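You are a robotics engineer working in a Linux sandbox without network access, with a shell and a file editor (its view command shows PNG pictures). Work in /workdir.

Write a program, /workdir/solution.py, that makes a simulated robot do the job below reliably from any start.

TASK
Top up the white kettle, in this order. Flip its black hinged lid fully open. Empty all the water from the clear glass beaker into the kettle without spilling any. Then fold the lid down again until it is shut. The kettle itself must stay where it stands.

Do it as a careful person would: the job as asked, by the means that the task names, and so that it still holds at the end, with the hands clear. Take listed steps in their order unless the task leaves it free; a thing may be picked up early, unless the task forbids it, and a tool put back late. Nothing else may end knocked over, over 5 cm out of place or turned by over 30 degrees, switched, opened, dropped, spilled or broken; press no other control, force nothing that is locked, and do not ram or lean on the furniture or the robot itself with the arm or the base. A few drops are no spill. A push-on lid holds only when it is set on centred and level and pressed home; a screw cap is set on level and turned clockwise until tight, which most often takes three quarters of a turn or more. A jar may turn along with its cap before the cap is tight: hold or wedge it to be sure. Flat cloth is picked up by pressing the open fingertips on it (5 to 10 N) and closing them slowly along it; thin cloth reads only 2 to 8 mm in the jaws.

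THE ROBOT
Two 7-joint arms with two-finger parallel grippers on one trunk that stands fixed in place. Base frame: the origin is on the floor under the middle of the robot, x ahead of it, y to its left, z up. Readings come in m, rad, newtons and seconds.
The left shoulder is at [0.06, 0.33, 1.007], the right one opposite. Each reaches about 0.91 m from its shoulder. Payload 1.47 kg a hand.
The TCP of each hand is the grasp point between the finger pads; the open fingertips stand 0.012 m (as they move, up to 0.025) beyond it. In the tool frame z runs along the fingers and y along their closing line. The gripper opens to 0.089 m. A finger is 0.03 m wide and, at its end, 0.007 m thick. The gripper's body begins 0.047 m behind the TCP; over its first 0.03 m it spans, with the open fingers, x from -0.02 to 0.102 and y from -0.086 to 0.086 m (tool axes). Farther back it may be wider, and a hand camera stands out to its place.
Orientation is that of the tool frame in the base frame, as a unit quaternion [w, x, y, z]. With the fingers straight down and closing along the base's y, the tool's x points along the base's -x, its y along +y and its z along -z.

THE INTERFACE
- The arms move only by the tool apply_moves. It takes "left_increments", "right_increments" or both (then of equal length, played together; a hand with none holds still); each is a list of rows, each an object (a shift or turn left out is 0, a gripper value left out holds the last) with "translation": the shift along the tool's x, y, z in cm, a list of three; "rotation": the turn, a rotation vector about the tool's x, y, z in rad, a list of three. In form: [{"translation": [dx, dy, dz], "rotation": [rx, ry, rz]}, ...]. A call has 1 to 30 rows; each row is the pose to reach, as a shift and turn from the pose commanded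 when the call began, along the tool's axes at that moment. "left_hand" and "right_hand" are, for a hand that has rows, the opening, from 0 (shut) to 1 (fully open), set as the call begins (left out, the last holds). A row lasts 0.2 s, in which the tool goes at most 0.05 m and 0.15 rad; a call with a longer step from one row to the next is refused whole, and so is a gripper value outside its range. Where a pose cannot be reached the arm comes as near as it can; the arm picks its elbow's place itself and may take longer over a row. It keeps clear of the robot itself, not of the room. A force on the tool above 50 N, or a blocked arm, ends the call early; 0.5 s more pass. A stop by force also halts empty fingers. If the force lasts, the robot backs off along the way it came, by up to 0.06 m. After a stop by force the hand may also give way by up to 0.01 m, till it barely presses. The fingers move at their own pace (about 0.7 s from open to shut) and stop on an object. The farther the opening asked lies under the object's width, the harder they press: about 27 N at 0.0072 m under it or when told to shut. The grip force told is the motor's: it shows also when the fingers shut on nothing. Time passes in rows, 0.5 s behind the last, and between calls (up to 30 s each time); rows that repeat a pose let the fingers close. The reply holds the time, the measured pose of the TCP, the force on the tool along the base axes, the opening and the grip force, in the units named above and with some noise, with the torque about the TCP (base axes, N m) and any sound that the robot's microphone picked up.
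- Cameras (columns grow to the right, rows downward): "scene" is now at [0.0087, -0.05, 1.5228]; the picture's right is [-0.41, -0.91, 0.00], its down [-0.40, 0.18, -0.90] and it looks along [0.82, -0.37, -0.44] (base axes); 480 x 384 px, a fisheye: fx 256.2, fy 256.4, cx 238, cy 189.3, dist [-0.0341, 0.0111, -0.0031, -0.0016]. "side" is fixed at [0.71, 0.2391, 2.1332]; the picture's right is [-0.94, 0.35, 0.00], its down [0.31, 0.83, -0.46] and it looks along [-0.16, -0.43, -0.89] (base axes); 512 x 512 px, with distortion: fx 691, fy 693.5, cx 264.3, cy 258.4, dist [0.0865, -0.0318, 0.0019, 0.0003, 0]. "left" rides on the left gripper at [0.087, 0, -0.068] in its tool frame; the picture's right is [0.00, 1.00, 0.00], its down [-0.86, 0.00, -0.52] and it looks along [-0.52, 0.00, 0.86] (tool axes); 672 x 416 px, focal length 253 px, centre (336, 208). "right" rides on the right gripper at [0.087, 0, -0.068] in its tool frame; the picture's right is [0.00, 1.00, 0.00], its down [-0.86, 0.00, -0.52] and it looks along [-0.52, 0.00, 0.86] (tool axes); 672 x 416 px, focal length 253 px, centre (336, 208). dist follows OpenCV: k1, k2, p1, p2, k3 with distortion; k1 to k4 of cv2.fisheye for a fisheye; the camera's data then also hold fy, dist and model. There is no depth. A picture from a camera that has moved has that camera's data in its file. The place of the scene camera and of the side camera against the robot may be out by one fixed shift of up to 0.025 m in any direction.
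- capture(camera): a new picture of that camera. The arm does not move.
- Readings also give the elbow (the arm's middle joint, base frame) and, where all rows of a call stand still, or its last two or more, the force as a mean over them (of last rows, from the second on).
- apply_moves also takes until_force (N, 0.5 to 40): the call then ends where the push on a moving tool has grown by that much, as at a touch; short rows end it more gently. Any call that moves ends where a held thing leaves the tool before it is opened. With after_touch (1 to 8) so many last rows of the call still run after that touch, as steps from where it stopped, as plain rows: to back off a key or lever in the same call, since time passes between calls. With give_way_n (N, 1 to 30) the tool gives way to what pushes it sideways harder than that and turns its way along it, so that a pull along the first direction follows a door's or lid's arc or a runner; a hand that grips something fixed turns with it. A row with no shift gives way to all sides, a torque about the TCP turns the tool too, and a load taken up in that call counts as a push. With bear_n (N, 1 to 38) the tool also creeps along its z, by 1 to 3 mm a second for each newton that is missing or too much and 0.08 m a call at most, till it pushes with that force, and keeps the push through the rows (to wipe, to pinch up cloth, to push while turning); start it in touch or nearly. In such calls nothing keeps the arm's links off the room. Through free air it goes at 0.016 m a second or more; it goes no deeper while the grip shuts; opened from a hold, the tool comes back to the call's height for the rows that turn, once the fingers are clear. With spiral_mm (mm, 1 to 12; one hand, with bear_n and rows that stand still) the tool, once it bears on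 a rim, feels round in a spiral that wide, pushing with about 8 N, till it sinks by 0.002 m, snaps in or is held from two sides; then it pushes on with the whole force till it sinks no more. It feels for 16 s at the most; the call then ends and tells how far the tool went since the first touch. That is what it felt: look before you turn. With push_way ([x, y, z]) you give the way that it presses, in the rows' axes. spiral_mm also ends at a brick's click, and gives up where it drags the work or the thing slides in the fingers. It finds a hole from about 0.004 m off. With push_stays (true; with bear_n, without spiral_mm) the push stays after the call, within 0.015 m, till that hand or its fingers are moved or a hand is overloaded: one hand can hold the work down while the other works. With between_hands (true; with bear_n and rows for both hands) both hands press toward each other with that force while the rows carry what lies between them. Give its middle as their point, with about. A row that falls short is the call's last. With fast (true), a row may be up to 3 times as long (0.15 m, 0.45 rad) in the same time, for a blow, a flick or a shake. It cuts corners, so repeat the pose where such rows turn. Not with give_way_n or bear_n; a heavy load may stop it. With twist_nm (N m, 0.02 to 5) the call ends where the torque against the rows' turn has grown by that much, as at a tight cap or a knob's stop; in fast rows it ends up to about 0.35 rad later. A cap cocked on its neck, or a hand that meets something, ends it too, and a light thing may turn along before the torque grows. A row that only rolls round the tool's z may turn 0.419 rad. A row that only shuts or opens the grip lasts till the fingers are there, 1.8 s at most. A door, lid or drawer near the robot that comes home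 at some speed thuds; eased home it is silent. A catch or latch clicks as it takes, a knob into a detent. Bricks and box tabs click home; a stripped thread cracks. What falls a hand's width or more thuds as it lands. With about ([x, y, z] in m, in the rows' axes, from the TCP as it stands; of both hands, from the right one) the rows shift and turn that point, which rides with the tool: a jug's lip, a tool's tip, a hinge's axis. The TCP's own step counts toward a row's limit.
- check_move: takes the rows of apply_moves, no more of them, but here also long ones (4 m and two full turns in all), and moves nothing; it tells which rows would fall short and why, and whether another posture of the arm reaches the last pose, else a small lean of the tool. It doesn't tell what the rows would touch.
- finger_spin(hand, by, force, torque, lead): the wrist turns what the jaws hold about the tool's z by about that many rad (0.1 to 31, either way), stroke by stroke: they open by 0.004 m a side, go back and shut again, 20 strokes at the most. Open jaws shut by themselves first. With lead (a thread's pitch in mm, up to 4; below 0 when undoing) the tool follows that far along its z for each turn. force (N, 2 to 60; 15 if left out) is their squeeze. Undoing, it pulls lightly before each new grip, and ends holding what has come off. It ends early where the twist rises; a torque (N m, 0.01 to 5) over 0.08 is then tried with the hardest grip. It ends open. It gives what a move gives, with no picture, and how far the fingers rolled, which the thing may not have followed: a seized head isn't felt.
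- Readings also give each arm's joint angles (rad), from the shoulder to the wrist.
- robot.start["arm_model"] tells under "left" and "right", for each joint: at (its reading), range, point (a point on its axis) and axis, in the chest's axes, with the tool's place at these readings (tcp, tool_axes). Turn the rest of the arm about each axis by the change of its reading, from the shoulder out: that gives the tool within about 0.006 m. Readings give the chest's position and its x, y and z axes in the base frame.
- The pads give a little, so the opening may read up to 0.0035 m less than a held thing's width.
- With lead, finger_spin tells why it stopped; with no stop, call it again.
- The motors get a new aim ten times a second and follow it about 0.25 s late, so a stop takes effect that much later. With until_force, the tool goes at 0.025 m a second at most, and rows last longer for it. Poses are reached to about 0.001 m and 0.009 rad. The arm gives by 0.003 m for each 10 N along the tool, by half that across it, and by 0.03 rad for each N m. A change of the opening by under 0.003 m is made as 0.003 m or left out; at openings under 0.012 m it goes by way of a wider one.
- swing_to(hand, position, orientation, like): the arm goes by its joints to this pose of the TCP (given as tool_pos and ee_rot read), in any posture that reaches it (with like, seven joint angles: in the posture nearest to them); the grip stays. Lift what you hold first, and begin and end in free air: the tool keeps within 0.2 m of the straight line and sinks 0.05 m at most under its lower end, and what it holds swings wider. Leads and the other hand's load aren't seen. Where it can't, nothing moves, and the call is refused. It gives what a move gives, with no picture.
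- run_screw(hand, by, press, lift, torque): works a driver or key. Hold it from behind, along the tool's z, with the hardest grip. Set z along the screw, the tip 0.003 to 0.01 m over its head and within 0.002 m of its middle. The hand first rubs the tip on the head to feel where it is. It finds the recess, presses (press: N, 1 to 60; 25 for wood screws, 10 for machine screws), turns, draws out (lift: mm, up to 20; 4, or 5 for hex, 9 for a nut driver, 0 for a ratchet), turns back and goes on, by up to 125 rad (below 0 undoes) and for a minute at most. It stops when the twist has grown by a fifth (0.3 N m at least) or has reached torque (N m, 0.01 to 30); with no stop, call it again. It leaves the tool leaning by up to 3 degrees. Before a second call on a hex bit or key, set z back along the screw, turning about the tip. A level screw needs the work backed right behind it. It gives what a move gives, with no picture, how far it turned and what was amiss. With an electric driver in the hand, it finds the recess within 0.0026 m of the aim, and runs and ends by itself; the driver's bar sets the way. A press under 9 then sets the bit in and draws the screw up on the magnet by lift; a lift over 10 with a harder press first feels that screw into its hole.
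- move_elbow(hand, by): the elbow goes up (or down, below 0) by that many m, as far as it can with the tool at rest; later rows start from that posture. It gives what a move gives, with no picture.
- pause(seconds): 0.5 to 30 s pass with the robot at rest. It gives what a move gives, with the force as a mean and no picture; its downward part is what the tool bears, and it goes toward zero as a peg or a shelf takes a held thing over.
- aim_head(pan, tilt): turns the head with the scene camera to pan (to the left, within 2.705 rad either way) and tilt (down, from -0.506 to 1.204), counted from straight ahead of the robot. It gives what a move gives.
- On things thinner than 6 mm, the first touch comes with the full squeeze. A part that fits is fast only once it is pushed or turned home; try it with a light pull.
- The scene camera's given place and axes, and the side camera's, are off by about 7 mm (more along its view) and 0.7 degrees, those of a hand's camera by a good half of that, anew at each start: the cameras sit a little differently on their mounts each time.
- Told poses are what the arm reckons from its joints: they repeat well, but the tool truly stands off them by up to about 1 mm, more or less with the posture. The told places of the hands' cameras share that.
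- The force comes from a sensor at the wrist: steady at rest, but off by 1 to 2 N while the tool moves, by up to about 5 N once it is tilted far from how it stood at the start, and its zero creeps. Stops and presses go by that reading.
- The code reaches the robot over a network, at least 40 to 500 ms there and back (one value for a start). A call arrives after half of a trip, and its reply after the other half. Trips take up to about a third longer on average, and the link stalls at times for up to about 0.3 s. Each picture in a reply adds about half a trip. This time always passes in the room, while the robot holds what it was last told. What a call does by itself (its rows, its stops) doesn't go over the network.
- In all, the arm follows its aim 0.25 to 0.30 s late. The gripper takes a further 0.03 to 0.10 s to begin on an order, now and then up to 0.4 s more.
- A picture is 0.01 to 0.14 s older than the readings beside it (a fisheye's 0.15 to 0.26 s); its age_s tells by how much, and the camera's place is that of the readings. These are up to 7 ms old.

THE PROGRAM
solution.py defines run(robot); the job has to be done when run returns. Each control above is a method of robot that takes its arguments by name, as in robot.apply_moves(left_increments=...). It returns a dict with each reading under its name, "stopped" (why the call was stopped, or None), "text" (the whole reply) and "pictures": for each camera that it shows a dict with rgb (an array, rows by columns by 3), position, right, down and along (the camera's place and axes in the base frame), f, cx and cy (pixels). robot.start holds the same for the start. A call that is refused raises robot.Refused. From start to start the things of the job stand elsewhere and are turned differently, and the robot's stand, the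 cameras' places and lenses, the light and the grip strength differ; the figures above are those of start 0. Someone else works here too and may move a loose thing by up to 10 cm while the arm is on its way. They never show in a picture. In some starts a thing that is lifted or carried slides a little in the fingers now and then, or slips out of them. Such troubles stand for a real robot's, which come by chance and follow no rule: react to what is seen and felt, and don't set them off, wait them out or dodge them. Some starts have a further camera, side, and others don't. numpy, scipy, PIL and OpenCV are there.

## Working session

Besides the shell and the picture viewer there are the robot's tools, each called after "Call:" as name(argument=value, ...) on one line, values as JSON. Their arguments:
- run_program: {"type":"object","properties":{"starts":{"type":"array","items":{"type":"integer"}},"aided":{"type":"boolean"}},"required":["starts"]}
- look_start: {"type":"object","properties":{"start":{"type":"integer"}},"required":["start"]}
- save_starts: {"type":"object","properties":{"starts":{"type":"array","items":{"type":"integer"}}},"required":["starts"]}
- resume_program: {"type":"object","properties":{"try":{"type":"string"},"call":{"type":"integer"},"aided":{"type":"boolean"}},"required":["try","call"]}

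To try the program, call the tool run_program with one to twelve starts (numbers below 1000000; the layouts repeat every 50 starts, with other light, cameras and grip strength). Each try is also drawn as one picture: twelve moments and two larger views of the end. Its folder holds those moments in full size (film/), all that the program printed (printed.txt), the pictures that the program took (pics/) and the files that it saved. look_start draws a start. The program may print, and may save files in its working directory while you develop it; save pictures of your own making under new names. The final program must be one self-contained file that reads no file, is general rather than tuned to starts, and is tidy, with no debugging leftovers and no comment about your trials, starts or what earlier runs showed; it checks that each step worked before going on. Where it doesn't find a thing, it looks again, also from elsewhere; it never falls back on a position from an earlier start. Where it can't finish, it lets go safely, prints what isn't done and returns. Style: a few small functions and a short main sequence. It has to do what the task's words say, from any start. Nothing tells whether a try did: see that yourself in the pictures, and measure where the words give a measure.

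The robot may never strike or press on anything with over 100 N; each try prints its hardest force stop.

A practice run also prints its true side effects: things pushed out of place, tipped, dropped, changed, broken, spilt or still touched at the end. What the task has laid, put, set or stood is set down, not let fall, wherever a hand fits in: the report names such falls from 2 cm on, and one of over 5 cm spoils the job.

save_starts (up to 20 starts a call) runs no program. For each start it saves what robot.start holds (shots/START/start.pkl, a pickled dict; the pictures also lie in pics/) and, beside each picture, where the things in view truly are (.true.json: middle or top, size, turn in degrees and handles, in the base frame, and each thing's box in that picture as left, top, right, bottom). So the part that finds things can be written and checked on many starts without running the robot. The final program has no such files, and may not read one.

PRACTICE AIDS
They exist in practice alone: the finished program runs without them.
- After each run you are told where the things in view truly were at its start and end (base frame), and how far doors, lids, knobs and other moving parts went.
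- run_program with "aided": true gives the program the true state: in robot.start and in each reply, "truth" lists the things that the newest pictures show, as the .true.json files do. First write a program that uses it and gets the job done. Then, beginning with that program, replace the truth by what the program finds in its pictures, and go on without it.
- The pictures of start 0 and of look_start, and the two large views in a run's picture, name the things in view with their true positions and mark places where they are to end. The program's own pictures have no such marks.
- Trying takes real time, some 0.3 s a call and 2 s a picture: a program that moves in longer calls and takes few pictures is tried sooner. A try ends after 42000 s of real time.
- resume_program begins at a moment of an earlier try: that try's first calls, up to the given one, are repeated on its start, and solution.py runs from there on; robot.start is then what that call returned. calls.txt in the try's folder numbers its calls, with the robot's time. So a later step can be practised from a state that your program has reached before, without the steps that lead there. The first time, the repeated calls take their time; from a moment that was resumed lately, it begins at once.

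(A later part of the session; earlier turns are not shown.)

View /workdir/v/m.png

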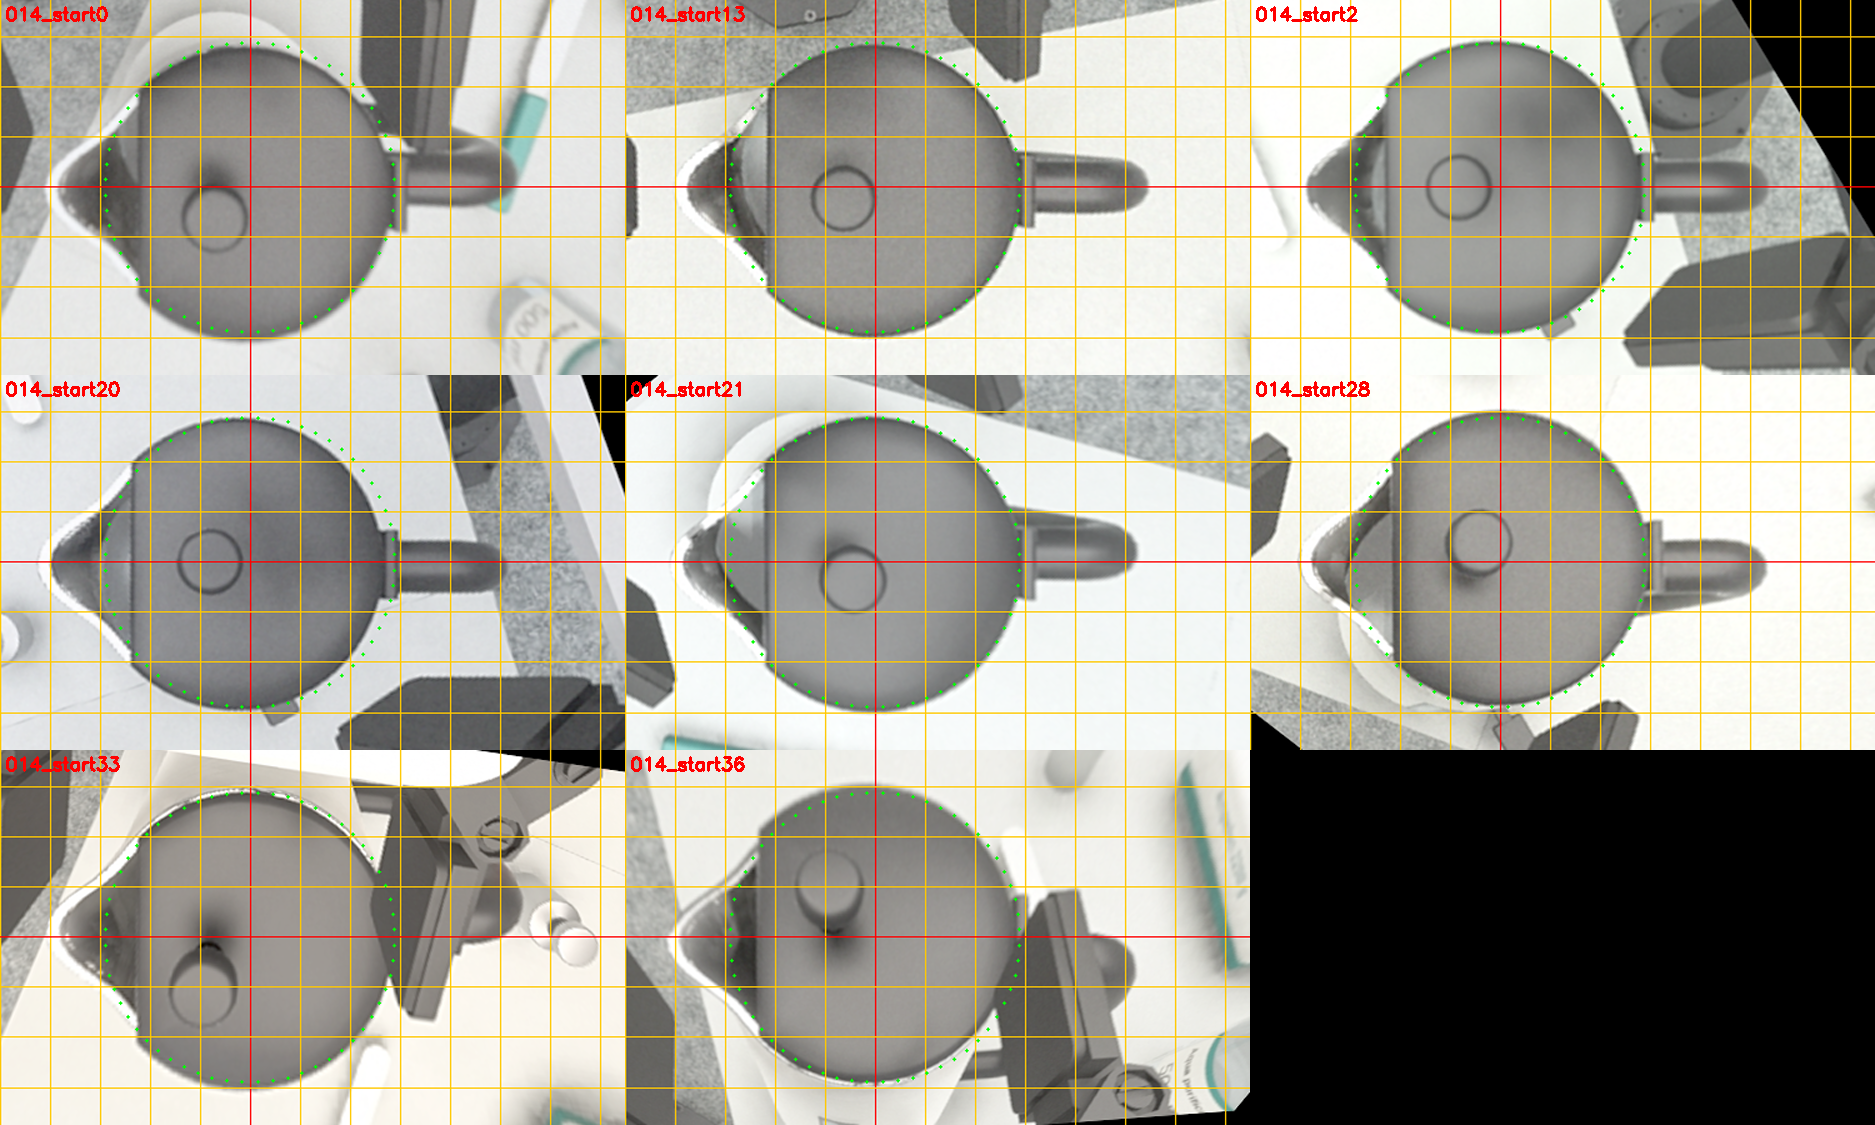

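```bash
cd /workdir && ls && cat src/a_geom.py && cat src/b_arm.py
```

```text
dev
mk.sh
mont.py
pics
runs
shots
solution.py
src
start0
summ.py
v
"""Top up the kettle: open its lid, empty the beaker into it, shut the lid.

Poses are 4x4 matrices in the base frame, and most helpers take whole arrays of them.
The kettle's frame stands on the bench under the lid's middle, x toward the handle.
The beaker's frame lies in the middle of its rim, z up its axis.
"""
import itertools

import cv2
import numpy as np
from scipy import ndimage, optimize
from scipy.spatial.transform import Rotation

rad = np.radians
X, Y, Z = 0, 1, 2

BENCH_Z = 0.9
KETTLE_HEIGHT = 0.196
LID_RADIUS = 0.058
HINGE = (0.0582, 0, 0.199)          # in the kettle's frame
KNOB = (-0.0162, 0, 0.023)          # from the lid's middle
HANDLE_TOP = (0.085, 0, 0.196)
LID_FREE, LID_OPEN = rad(11), rad(82)    # clear of the catch, and at the stop
BEAKER_HEIGHT, BEAKER_RADIUS = 0.092, 0.035
GRIP_DEPTH = 0.038                  # below the beaker's rim
FIRST_TILT, FULL_TILT = rad(25), rad(112)
STREAM_SPEED = 0.28                 # m/s, as the water leaves the lip
JAW_SPAN = 0.089
HOME = (-0.75, 0, 1.9, 0, 1.05, 0)  # joint angles from the second on
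STEEP = (-0.65, 0, 1.75, 0, 1.55, 0)


class Failed(Exception):
    """A step did not work; the text tells what was wrong."""


# ---------------------------------------------------------------- geometry

def shift(x=0.0, y=0.0, z=0.0):
    xyz = np.stack(np.broadcast_arrays(x, y, z), -1)
    pose = np.tile(np.eye(4), xyz.shape[:-1] + (1, 1))
    pose[..., :3, 3] = xyz
    return pose


def turn(axis, angle):
    i, j = (axis + 1) % 3, (axis + 2) % 3
    pose = np.tile(np.eye(4), np.shape(angle) + (1, 1))
    pose[..., i, i] = pose[..., j, j] = np.cos(angle)
    pose[..., j, i], pose[..., i, j] = np.sin(angle), -np.sin(angle)
    return pose


def aim(heading, pitch):
    """Tool orientation: fingers toward heading, pitch below level, camera on top."""
    return turn(Z, heading) @ turn(Y, pitch - np.pi / 2) @ turn(X, np.pi)


def place(pose, points):
    return points @ np.swapaxes(pose[..., :3, :3], -1, -2) + pose[..., None, :3, 3]


def bearing(vector):
    return np.arctan2(vector[..., 1], vector[..., 0])


def ring(radius, z, count=24, span=np.pi):
    angle = ((np.arange(count) + 0.5) / count * 2 - 1) * span
    return np.c_[radius * np.cos(angle), radius * np.sin(angle), np.full(count, z)]


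def line(*corners, count=6):
    return np.concatenate([np.linspace(a, b, count, endpoint=False) for a, b in zip(corners, corners[1:])])


def rotation_between(a, b):
    """Rotation vector from a to b, in a's axes."""
    relative = np.swapaxes(a[..., :3, :3], -1, -2) @ b[..., :3, :3]
    return Rotation.from_matrix(relative.reshape(-1, 3, 3)).as_rotvec().reshape(relative.shape[:-1])


def blend(a, b, part):
    """The pose that lies the given part of the way from a to b."""
    part = np.asarray(part)[..., None]
    vector = rotation_between(a, b) * part
    pose = shift(*np.moveaxis(a[..., :3, 3] * (1 - part) + b[..., :3, 3] * part, -1, 0))
    step = Rotation.from_rotvec(vector.reshape(-1, 3)).as_matrix()
    pose[..., :3, :3] = a[..., :3, :3] @ step.reshape(vector.shape + (3,))
    return pose


def legs(stops, count):
    """Straight paths through the stops, with count poses to each leg."""
    stops = [stop[..., None, :, :] for stop in np.broadcast_arrays(*stops)]
    part = np.arange(1, count + 1) / count
    return np.concatenate([blend(a, b, part) for a, b in zip(stops, stops[1:])], -3)


def eased(path, step, turn_step):
    """Rows along a path that start and stop softly and keep within the given steps."""
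    length = np.maximum(np.linalg.norm(np.diff(path[:, :3, 3], axis=0), axis=1) / step,
                        np.linalg.norm(rotation_between(path[:-1], path[1:]), axis=1) / turn_step)
    reached = np.r_[0, np.cumsum(length + 1e-9)]
    count = int(reached[-1]) + 3
    speed = np.minimum(np.minimum(np.arange(count) + 1, count - np.arange(count)), 3)
    index = np.interp(np.cumsum(speed) / speed.sum() * reached[-1], reached, np.arange(len(path)))
    low = np.minimum(index.astype(int), len(path) - 2)
    return blend(path[low], path[low + 1], index - low)


def search(cost_of, bounds, guess=None, count=900):
    """The cheapest settings within the bounds, as (cost, settings), by sampling round the best so far."""
    low, high = np.array(bounds, float).T
    random = np.random.default_rng(0)
    tries = random.uniform(low, high, (count, len(low)))
    if guess is not None:
        tries[:300] = np.clip(guess + random.normal(size=(300, len(low))) * 0.03 * (high - low), low, high)
    for spread in np.geomspace(0.15, 0.006, 12):
        best = tries[np.argsort(cost_of(tries.T))[:20]]
        near = np.repeat(best, 10, 0) + random.normal(size=(200, len(low))) * spread * (high - low)
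        tries = np.clip(np.r_[best, near], low, high)
    cost = cost_of(tries.T)
    return cost.min(), tries[cost.argmin()]


def lid_frame(kettle, angle):
    return kettle @ shift(*HINGE) @ turn(Y, angle) @ shift(-HINGE[0])


# ---------------------------------------------------------------- shapes to keep apart

def cylinder(frame, x, y, bottom, top, radius):
    return frame @ shift(x, y, (bottom + top) / 2), radius, (top - bottom) / 2


def kettle_solids(kettle, lid_angle=None):
    solids = [cylinder(kettle, *size) for size in [
        (0, 0, 0, 0.1, 0.078), (0, 0, 0.1, 0.15, 0.069), (0, 0, 0.15, 0.196, 0.063),    # body
        (-0.055, 0, 0.15, 0.196, 0.028), (0.053, -0.1, 0, 0.035, 0.025),                # spout, switch
        (0.07, 0, 0.03, 0.205, 0.016), (0.097, 0, 0.03, 0.205, 0.016), (0.123, 0, 0.03, 0.195, 0.016)]]
    if lid_angle is not None:
        lid = lid_frame(kettle, lid_angle)
        solids += [cylinder(lid, *size) for size in [
            (0.014, 0, -0.005, 0.003, 0.056), (-0.015, 0.027, -0.005, 0.003, 0.028),
            (-0.015, -0.027, -0.005, 0.003, 0.028), (KNOB[0], 0, 0, 0.028, 0.012)]]
    return solids


def beaker_solids(beaker):
    return [cylinder(beaker, 0, 0, -BEAKER_HEIGHT, 0, BEAKER_RADIUS)]


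def distance(points, solids):
    """From each point to the bench or the nearest of the solids; below zero inside."""
    flat = points.reshape(-1, 3).astype(np.float32)
    nearest = flat[:, 2] - BENCH_Z
    for frame, radius, half in solids:
        x, y, z = np.float32(frame[:3, :3].T) @ (flat - np.float32(frame[:3, 3])).T
        side, end = np.sqrt(x * x + y * y) - radius, np.abs(z) - half
        outside = np.sqrt(np.maximum(side, 0) ** 2 + np.maximum(end, 0) ** 2)
        nearest = np.minimum(nearest, outside + np.minimum(np.maximum(side, end), 0))
    return nearest.reshape(points.shape[:-1])


def fingertip(opening):
    """How far the fingers stand beyond the TCP: they swing forward as they shut."""
    return np.sqrt(0.055 ** 2 - (opening / 2 - 0.009) ** 2) - 0.03


def hand_balls(opening, with_tips=True):
    """The hand as balls (x, y, z, radius) in the tool frame."""
    y, tip = opening / 2, fingertip(opening)
    half = [(0, y + 0.02, tip - 0.052, 0.02), (0, y / 2 + 0.036, tip / 2 - 0.078, 0.021),
            (0, 0.022, -0.07, 0.024), (0, 0.02, -0.11, 0.038)]
    if with_tips:
        half += [(x, y + thick, tip - back, 0.008) for x in (-0.008, 0.008)
                 for thick, back in ((0.001, 0.006), (0.006, 0.025))]
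    middle = [(0.087, 0, -0.07, 0.024), (0.06, 0, -0.105, 0.018), (0, 0, -0.15, 0.043),
              (0, 0, -0.2, 0.045), (0, 0, -0.25, 0.052)]
    return np.r_[half, np.array(half) * (1, -1, 1, 1), middle]


def hand_solids(tool):
    """A shut hand, with a wide berth: fingers, body and camera."""
    return [cylinder(tool, *size) for size in [(0, 0, -0.03, 0.03, 0.035), (0, 0, -0.32, -0.03, 0.075),
                                               (0.08, 0, -0.125, -0.035, 0.045)]]


def glass_balls():
    """The beaker's wall as small balls in its own frame."""
    wall = np.concatenate([ring(BEAKER_RADIUS, z, 12) for z in np.linspace(-BEAKER_HEIGHT, 0, 5)])
    return np.c_[wall, np.full(len(wall), 0.002)]


def clearance(paths, balls, solids):
    """The least room that the balls have along each path."""
    return (distance(place(paths, balls[:, :3]), solids) - balls[:, 3]).min((-1, -2))


def crowding(room):
    """Cost of passing that close to something."""
    return 4 * np.clip(1 - room / 0.03, 0, 1) ** 2 + 1000 * np.clip(0.006 - room, 0, None)


# ---------------------------------------------------------------- the arms

class Arm:
    """One arm: its kinematic model, its last readings and its moves."""

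    def __init__(self, robot, side):
        self.robot, self.side, self.reply = robot, side, robot.start
        model = robot.start["arm_model"][side]
        chest, origin = np.array(robot.start["chest axes"]), np.array(robot.start["chest position"])
        self.axes = np.array(model["axis"]) @ chest
        self.axes /= np.linalg.norm(self.axes, axis=1, keepdims=True)
        self.points = np.array(model["point"]) @ chest + origin
        self.zero, (self.low, self.high) = np.array(model["at"]), np.array(model["range"]).T
        self.tool = shift(*(model["tcp"] @ chest + origin))
        self.tool[:3, :3] = Rotation.from_matrix((model["tool_axes"] @ chest).T).as_matrix()
        self.shoulder = self.points[0]
        self.outward = np.sign(self.shoulder[Y])
        self.commanded = self.pose

    def read(self, name):
        return np.array(self.reply[f"{self.side}_{name}"])

    @property
    def pose(self):
        pose = shift(*self.read("tool_pos"))
        pose[:3, :3] = Rotation.from_quat(np.roll(self.read("ee_rot"), -1)).as_matrix()
        return pose

    def forward(self, joints):
        """Tool poses, joint axes and joint points for rows of joint angles."""
        spin, offset = np.tile(np.eye(3), (len(joints), 1, 1)), np.zeros((len(joints), 3))
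        axes, points = [], []
        for axis, point, angle in zip(self.axes, self.points, (joints - self.zero).T[..., None, None]):
            axes.append(spin @ axis)
            points.append(spin @ point + offset)
            cross = np.cross(np.eye(3), axis)
            spin = spin @ (np.eye(3) + np.sin(angle) * cross + (1 - np.cos(angle)) * (cross @ cross))
            offset = points[-1] - spin @ point
        moved = shift(*offset.T)
        moved[:, :3, :3] = spin
        return moved @ self.tool, np.stack(axes, 1), np.stack(points, 1)

    def rehearse(self, paths, solids, joints):
        """Follow the paths with the model, from these joints. Returns what each costs in
        nearness to the arm's limits, in sudden joint turns and in room for the forearm."""
        joints = np.broadcast_to(joints, (len(paths), 7))
        cost, forearm = np.zeros(len(paths)), []
        for goal in np.swapaxes(paths, 0, 1):
            before, errors = joints, []
            for _ in range(4):
                tool, axes, points = self.forward(joints)
                twist = (tool[:, :3, :3] @ rotation_between(tool, goal)[..., None])[..., 0]
                error = np.c_[goal[:, :3, 3] - tool[:, :3, 3], 0.3 * twist]
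                errors.append(np.linalg.norm(error, axis=1))
                effect = np.concatenate([np.cross(axes, tool[:, None, :3, 3] - points), 0.3 * axes], 2)
                damped = np.swapaxes(effect, 1, 2) @ effect + 2e-4 * np.eye(6)
                step = (effect @ np.linalg.solve(damped, error[..., None]))[..., 0]
                joints = joints + step / np.maximum(np.abs(step).max(1, keepdims=True) / 0.4, 1)
            margin = np.minimum(joints - self.low, self.high - joints).min(1)
            rush = np.abs(joints - before).max(1) / (errors[0] + 0.01)
            stretch = np.clip((1.15 - joints[:, 3]) / 0.7, 0, 1)
            cost = np.maximum(cost, 8 * np.clip(1 - margin / 0.5, 0, 2) ** 2 + 8 * stretch ** 2
                              + 0.15 * np.clip(rush - 6, 0, 6) ** 2 + 500 * np.clip(errors[-1] - 0.002, 0, None))
            forearm += [points[:, 3] + part * (points[:, 4] - points[:, 3]) for part in (0, 0.25, 0.5, 0.75, 1)]
        return cost + crowding(distance(np.stack(forearm, 1), solids).min(1) - 0.065)

    def rows(self, poses):
        shifts = (np.linalg.inv(self.commanded) @ poses)[:, :3, 3] * 100
        return {f"{self.side}_increments": [{"translation": t.tolist(), "rotation": r.tolist()}
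                                            for t, r in zip(shifts, rotation_between(self.commanded, poses))]}

    def play(self, poses, **options):
        """One call of rows. Returns whether it ran to its end."""
        self.reply = self.robot.apply_moves(**self.rows(poses), **options)
        missed = np.linalg.norm(self.pose[:3, 3] - poses[-1, :3, 3])
        self.commanded = self.pose if self.reply["stopped"] or missed > 0.004 else poses[-1]
        return not self.reply["stopped"] and missed < 0.012

    def follow(self, path, step=0.035, turn_step=0.11, **options):
        """Move along a path, or straight to one pose, through free air."""
        poses = eased(np.r_[self.commanded[None], np.reshape(path, (-1, 4, 4))], step, turn_step)
        for part in np.array_split(poses, (len(poses) + 29) // 30):
            if not self.play(part, **options):
                raise Failed(f"the {self.side} arm stopped short ({self.reply['stopped'] or 'out of reach'})")

    def feel(self, path, force):
        """Creep along a short path until the push grows by force. Returns whether it did."""
        poses = eased(np.r_[self.commanded[None], np.reshape(path, (-1, 4, 4))], 0.002, 0.03)
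        parts = np.array_split(poses, (len(poses) + 29) // 30)
        return not all(self.play(part, until_force=force) for part in parts)

    def jaws(self, width):
        """Drive the fingers toward this opening and return the one reached."""
        self.play(self.commanded[None], **{f"{self.side}_hand": width / JAW_SPAN})
        return float(self.read("opening"))

    def rest(self, seconds=0.5):
        """Hold still and return the mean force on the tool."""
        self.reply = self.robot.pause(seconds=seconds)
        return self.read("wrist_force")

    def raised(self, toward, posture=HOME):
        """Joints and tool pose with the hand high and near the shoulder, facing a pose or a heading."""
        heading = bearing(toward[:3, 3] - self.shoulder) if np.ndim(toward) else toward
        joints = np.r_[heading * np.sign(self.axes[0, Z]), posture]
        return joints, self.forward(joints[None])[0][0]

    def swing(self, joints, goal):
        """Go by the joints. Returns whether the arm got to this very posture."""
        quaternion = np.roll(Rotation.from_matrix(goal[:3, :3]).as_quat(), 1)
        try:
            self.reply = self.robot.swing_to(hand=self.side, position=goal[:3, 3].tolist(),
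                                             orientation=quaternion.tolist(), like=joints.tolist())
        except self.robot.Refused:
            return False
        self.commanded = self.pose
        if self.reply["stopped"]:
            raise Failed(f"the {self.side} arm was held up in a swing")
        return np.abs(self.read("joint angles") - joints).max() < 0.3

    def go_home(self, toward):
        """Swing to the raised posture; a bent-over wrist gets there by way of a steeper one."""
        if abs(self.read("joint angles")[5]) < 1.9 and self.swing(*self.raised(toward)):
            return
        for heading in self.outward * np.array([0.3, 0, 0.6, 0.9]):
            if self.swing(*self.raised(heading, STEEP)) and self.swing(*self.raised(toward)):
                return
        raise Failed(f"the {self.side} arm found no way to its raised posture")

    def park(self):
        self.go_home(self.outward)
```

```bash
cd /workdir && cat src/c_plan.py && cat src/d_see.py
```

```text
# ---------------------------------------------------------------- planning

def lifted(pose, height):
    return shift(z=np.maximum(height - pose[..., Z, 3], 0)) @ pose


LID_BOUNDS = [(-4, 4), (0, 1.65), (0, 1.65), (0.05, 0.6)]


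def knob_hold(kettle, style, angle):
    """Tool pose on the knob with the lid at angle. The style gives the fingers' heading over the lid
    and their pitch with it shut and open: the knob pivots between the pads by the difference."""
    heading, shut, opened, _ = style
    pitch = shut + (opened - shut) * angle / LID_OPEN
    return lid_frame(kettle, angle) @ shift(*KNOB) @ aim(heading, pitch) @ shift(0.006, 0, -0.019)


def knob_route(home, kettle, style, angle):
    """The stops from home to the knob."""
    hold = knob_hold(kettle, style, angle)
    near = shift(*0.02 * lid_frame(kettle, angle)[:3, Z]) @ hold @ shift(z=-0.04)
    return [home, blend(lifted(near @ shift(z=-0.03), 1.2 + 0.1 * np.sin(angle)), home, style[3]), near, hold]


def plan_lid(arm, kettle, start, end, others):
    """The best style for this arm to take the lid from start to end, as (cost, style)."""
    joints, home = arm.raised(kettle)

    def cost_of(style):
        come, leave = legs(knob_route(home, kettle, style, start), 4), legs(knob_route(home, kettle, style, end)[::-1], 4)
        angles = np.linspace(start, end, 8)
        arc = np.stack([knob_hold(kettle, style, angle) for angle in angles], 1)
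        near = np.min([clearance(arc[:, [i]], hand_balls(0.055, False), kettle_solids(kettle, angle) + others)
                       for i, angle in enumerate(angles)], 0)
        far = np.minimum(clearance(come[:, :8], hand_balls(JAW_SPAN), kettle_solids(kettle, start) + others),
                         clearance(leave[:, 3:], hand_balls(0.055), kettle_solids(kettle, end) + others))
        strain = arm.rehearse(np.concatenate([come, arc, leave], 1), kettle_solids(kettle) + others, joints)
        return strain + crowding(near + 0.004) + crowding(far) + 3 * (style[1] - style[2]) ** 2

    return search(cost_of, LID_BOUNDS)


PRESS_BOUNDS = [(-1.3, 1.3), (0.1, 1.2), (0.05, 0.6)]


def press_route(arm, home, kettle, style):
    """The stops from home till the shut fingertips lie on top of the kettle's handle."""
    facing, pitch, detour = style
    top = (kettle @ shift(*HANDLE_TOP))[:3, 3]
    press = shift(*top) @ aim(bearing(top - arm.shoulder) + facing, pitch) @ shift(0.015, 0, -0.025)
    return [home, blend(lifted(press, 1.22), home, detour), shift(z=0.04) @ press, press]


def plan_press(arm, kettle, others):
    """The best style for this arm to hold the kettle down and leave the knob free, as (cost, style)."""
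    joints, home = arm.raised(kettle)
    solids = kettle_solids(kettle, 0) + others

    def cost_of(style):
        come = legs(press_route(arm, home, kettle, style), 4)
        room = np.minimum(clearance(come[:, :8], hand_balls(0), solids), clearance(come, hand_balls(0, False), solids))
        from_knob = clearance(come[:, -1:], hand_balls(0, False), [cylinder(kettle, KNOB[0], 0, 0.2, 0.5, 0.05)])
        return arm.rehearse(come, solids, joints) + crowding(room + 0.01) + crowding(from_knob) + 0.3 * style[0] ** 2

    return search(cost_of, PRESS_BOUNDS)


def plan_two_hands(puller, presser, kettle, others):
    """The best styles to undo the catch with one arm while the other holds the kettle down."""
    press_cost, press_style = plan_press(presser, kettle, others)
    press = press_route(presser, presser.raised(kettle)[1], kettle, press_style)[-1]
    pull_cost, pull_style = plan_lid(puller, kettle, 0, LID_FREE, others + hand_solids(press))
    return press_cost + pull_cost, pull_style, press_style


POUR_BOUNDS = [(-2, 2), (-1, 1), (-1.8, 1.8), (0.015, 0.15), (-0.018, -0.004), (-0.15, 0.15), (-0.15, 0.15), (0, 0.12)]
GRASP_BOUNDS = [(-1.2, 1.2), (rad(20), rad(42))]


def tipped(arm, kettle, style, tilt):
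    """Pose of the beaker with its lip over the kettle's mouth. The style gives the hand's heading, its
    swivel while tipping, the lip's place on the rim, its least height and its shift toward the spout."""
    facing, swivel, lip, least, aside = style[:5]
    heading = bearing(kettle[:3, 3] - arm.shoulder) + facing + lip + swivel * (tilt / rad(70) - 1)
    height = np.maximum(least, 0.016 + min(0.05 / np.tan(tilt), BEAKER_HEIGHT * np.cos(tilt)))
    throw = STREAM_SPEED * np.sqrt(2 * height / 9.81)
    mouth = kettle @ shift(aside, 0, KETTLE_HEIGHT + height) @ turn(Z, heading - bearing(kettle[:3, X]))
    return mouth @ shift(-throw / 2) @ turn(Y, tilt) @ shift(-BEAKER_RADIUS) @ turn(Z, -lip)


def carry_route(arm, beaker, kettle, style):
    """The beaker's stops from its place on the bench to the start of the pour."""
    first = tipped(arm, kettle, style, FIRST_TILT)
    high = lifted(beaker, BENCH_Z + KETTLE_HEIGHT + BEAKER_HEIGHT + 0.02 + style[7])
    level = first @ turn(Z, style[2]) @ turn(Y, -FIRST_TILT) @ turn(Z, -style[2])
    return [beaker, high, lifted(shift(style[5], style[6]) @ level, high[..., Z, 3]), first]


def pour_cost(arm, joints, come, beaker, grip, kettle, style, others):
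    """Cost of going along come, then carrying the beaker to the kettle and tipping it."""
    pour = np.stack([tipped(arm, kettle, style, tilt) for tilt in np.linspace(FIRST_TILT, FULL_TILT, 9)[1:]], 1)
    stops = carry_route(arm, beaker, kettle, style)
    glass = np.concatenate([legs(stops[:2], 3), legs(stops[1:3], 6), legs(stops[2:], 3), pour], 1)
    tool, solids = glass @ grip[..., None, :, :], kettle_solids(kettle, LID_OPEN) + others
    room = np.minimum(clearance(tool[:, 2:], hand_balls(2 * BEAKER_RADIUS), solids),
                      clearance(glass[:, 2:], glass_balls(), solids))
    strain = arm.rehearse(np.concatenate(come + [tool], 1), solids, joints)
    return strain + crowding(room) + 40 * style[3] + 0.5 * style[1] ** 2 + 3 * np.hypot(style[5], style[6]) + 3 * style[7]


def plan_pour(arm, beaker, grip, kettle, others, guess):
    """The best style to pour from the beaker that the arm holds, as (cost, style)."""
    joints = arm.read("joint angles")
    return search(lambda style: pour_cost(arm, joints, [], beaker, grip, kettle, style, others), POUR_BOUNDS, guess)


def grasp(arm, beaker, facing, pitch):
    """The beaker's pose turned with its x away from the hand, and the tool's pose in that frame."""
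    turned = shift(*beaker[:3, 3]) @ turn(Z, bearing(beaker[:3, 3] - arm.shoulder) + facing)
    to_rim = BEAKER_RADIUS * np.cos(pitch) + GRIP_DEPTH * np.sin(pitch)
    return turned, shift(z=-GRIP_DEPTH) @ aim(0, pitch) @ shift(z=0.042 - to_rim)    # rim just off the palm


def grasp_route(home, hold):
    near = shift(z=0.02) @ hold @ shift(z=-0.085)
    return [home, blend(lifted(near, 1.2), home, 0.15), near, hold]


def plan_grasp(arm, beaker, kettle, others):
    """The best way for this arm to take the beaker and pour, as (cost, facing, pitch and pouring style)."""
    joints, home = arm.raised(beaker)

    def cost_of(settings):
        turned, grip = grasp(arm, beaker, *settings[:2])
        come = legs(grasp_route(home, turned @ grip), 4)
        room = clearance(come, hand_balls(JAW_SPAN), kettle_solids(kettle, LID_OPEN) + others)
        return (crowding(room + 0.005) + 0.3 * settings[0] ** 2
                + pour_cost(arm, joints, [come], turned, grip, kettle, settings[2:], others))

    return search(cost_of, GRASP_BOUNDS + POUR_BOUNDS)


# ---------------------------------------------------------------- seeing

CAMERA = shift(0.087, 0, -0.068) @ turn(Y, -0.543) @ turn(Z, np.pi / 2)     # in the tool frame


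def edge_map(grey):
    """Brightness slopes, scaled so that every clear edge peaks near 1 and can be felt from a few pixels off."""
    total = 0
    for blur, share in ((1.0, 0.65), (3.0, 0.35)):
        slope = np.dstack(np.gradient(cv2.GaussianBlur(grey, (0, 0), blur))[::-1])
        strongest = cv2.dilate(np.linalg.norm(slope, axis=2), np.ones((int(4 * blur) + 1,) * 2))
        total = total + share * slope / (strongest[..., None] + 0.02 / blur)
    return total.astype(np.float32)


class View:
    """A hand camera's picture. The offset tells how far the camera sits from its told place."""

    def __init__(self, picture, offset, opening=None):
        told = np.eye(4)
        told[:3] = np.column_stack([picture[name] for name in ("right", "down", "along", "position")])
        self.tool, self.pose = told @ np.linalg.inv(CAMERA), told @ shift(*offset)
        self.focal, self.centre = picture["f"], np.array([picture["cx"], picture["cy"]]) - 0.5
        rgb = picture["rgb"].astype(np.float32)
        self.colour = rgb / np.maximum(np.percentile(rgb[:250], 85, axis=(0, 1)), 30).astype(np.float32)
        self.clear = np.ones(rgb.shape[:2], np.float32)
        if opening is not None:
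            self.hide_hand(opening)
        self.edges = edge_map(self.colour[..., 0]) * self.clear[..., None]

    def hide_hand(self, opening):
        y, tip = opening / 2 - 0.002, fingertip(opening) + 0.002
        finger = np.array([(x, y + out, z) for x in (-0.017, 0.017)
                           for out, z in ((0, tip), (0.011, tip), (0, tip - 0.065), (0.045, tip - 0.065))])
        for side in (1, -1):
            corners = self.pixels(place(self.tool, finger * (1, side, 1)))[0]
            cv2.fillConvexPoly(self.clear, cv2.convexHull(np.int32(corners)), 0)
        self.clear[-25:] = 0

    def pixels(self, points):
        """Where the points show in the picture, and the pixels to a metre there."""
        local = (points - self.pose[:3, 3]) @ self.pose[:3, :3]
        scale = self.focal / np.maximum(local[..., 2:], 0.01)
        return self.centre + local[..., :2] * scale, scale

    @staticmethod
    def pick(image, pixels):
        """The image's values at these pixels; zero outside of it."""
        flat = np.float32(np.clip(pixels, -9, 9999)).reshape(-1, 1, 2)
        values = [cv2.remap(image, part, None, cv2.INTER_LINEAR) for part in np.array_split(flat, len(flat) // 30000 + 1)]
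        return np.concatenate(values).reshape(pixels.shape[:-1] + image.shape[2:])

    def at(self, image, points):
        return self.pick(image, self.pixels(points)[0])

    def outline(self, curve, thickness=0.0):
        """For each point of a curve, how clearly the picture is darker to its left than to its right."""
        pixels, scale = self.pixels(curve)
        right = np.gradient(pixels, axis=-2)[..., ::-1] * (-1, 1)
        right /= np.linalg.norm(right, axis=-1, keepdims=True) + 1e-9
        return (self.pick(self.edges, pixels + right * thickness * scale) * right).sum(-1)


def camera_offset(pictures, opening):
    """How far a hand's camera sits from its told place, by the outline of its own open fingers."""
    view = View({**pictures[0], "rgb": np.max([picture["rgb"] for picture in pictures], 0)}, (0, 0, 0))
    curves = [line(*ends) + (0, opening / 2, 0) for ends in [
        ((-0.0146, 0, -0.02), (-0.0146, 0, 0.009)), ((-0.013, 0, 0.0111), (0.0146, 0, 0.0111)),     # pad
        ((0.015, 0.0025, 0.0108), (0.015, 0.0074, 0.0108)), ((0.015, 0.0074, 0.01), (0.015, 0.0074, -0.002)),
        ((0.015, 0.0083, -0.006), (0.015, 0.0083, -0.02))]]
    curves = [curve[::-1] for curve in curves] + [curve * (1, -1, 1) for curve in curves]

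    def cost_of(offset):
        tool = view.pose @ shift(*-offset) @ np.linalg.inv(CAMERA)
        return -np.concatenate([view.outline(place(tool, curve)) for curve in curves], -1).mean(-1)

    return search(cost_of, [(-0.012, 0.012), (-0.012, 0.012), (-0.02, 0.02)], count=4000)
```

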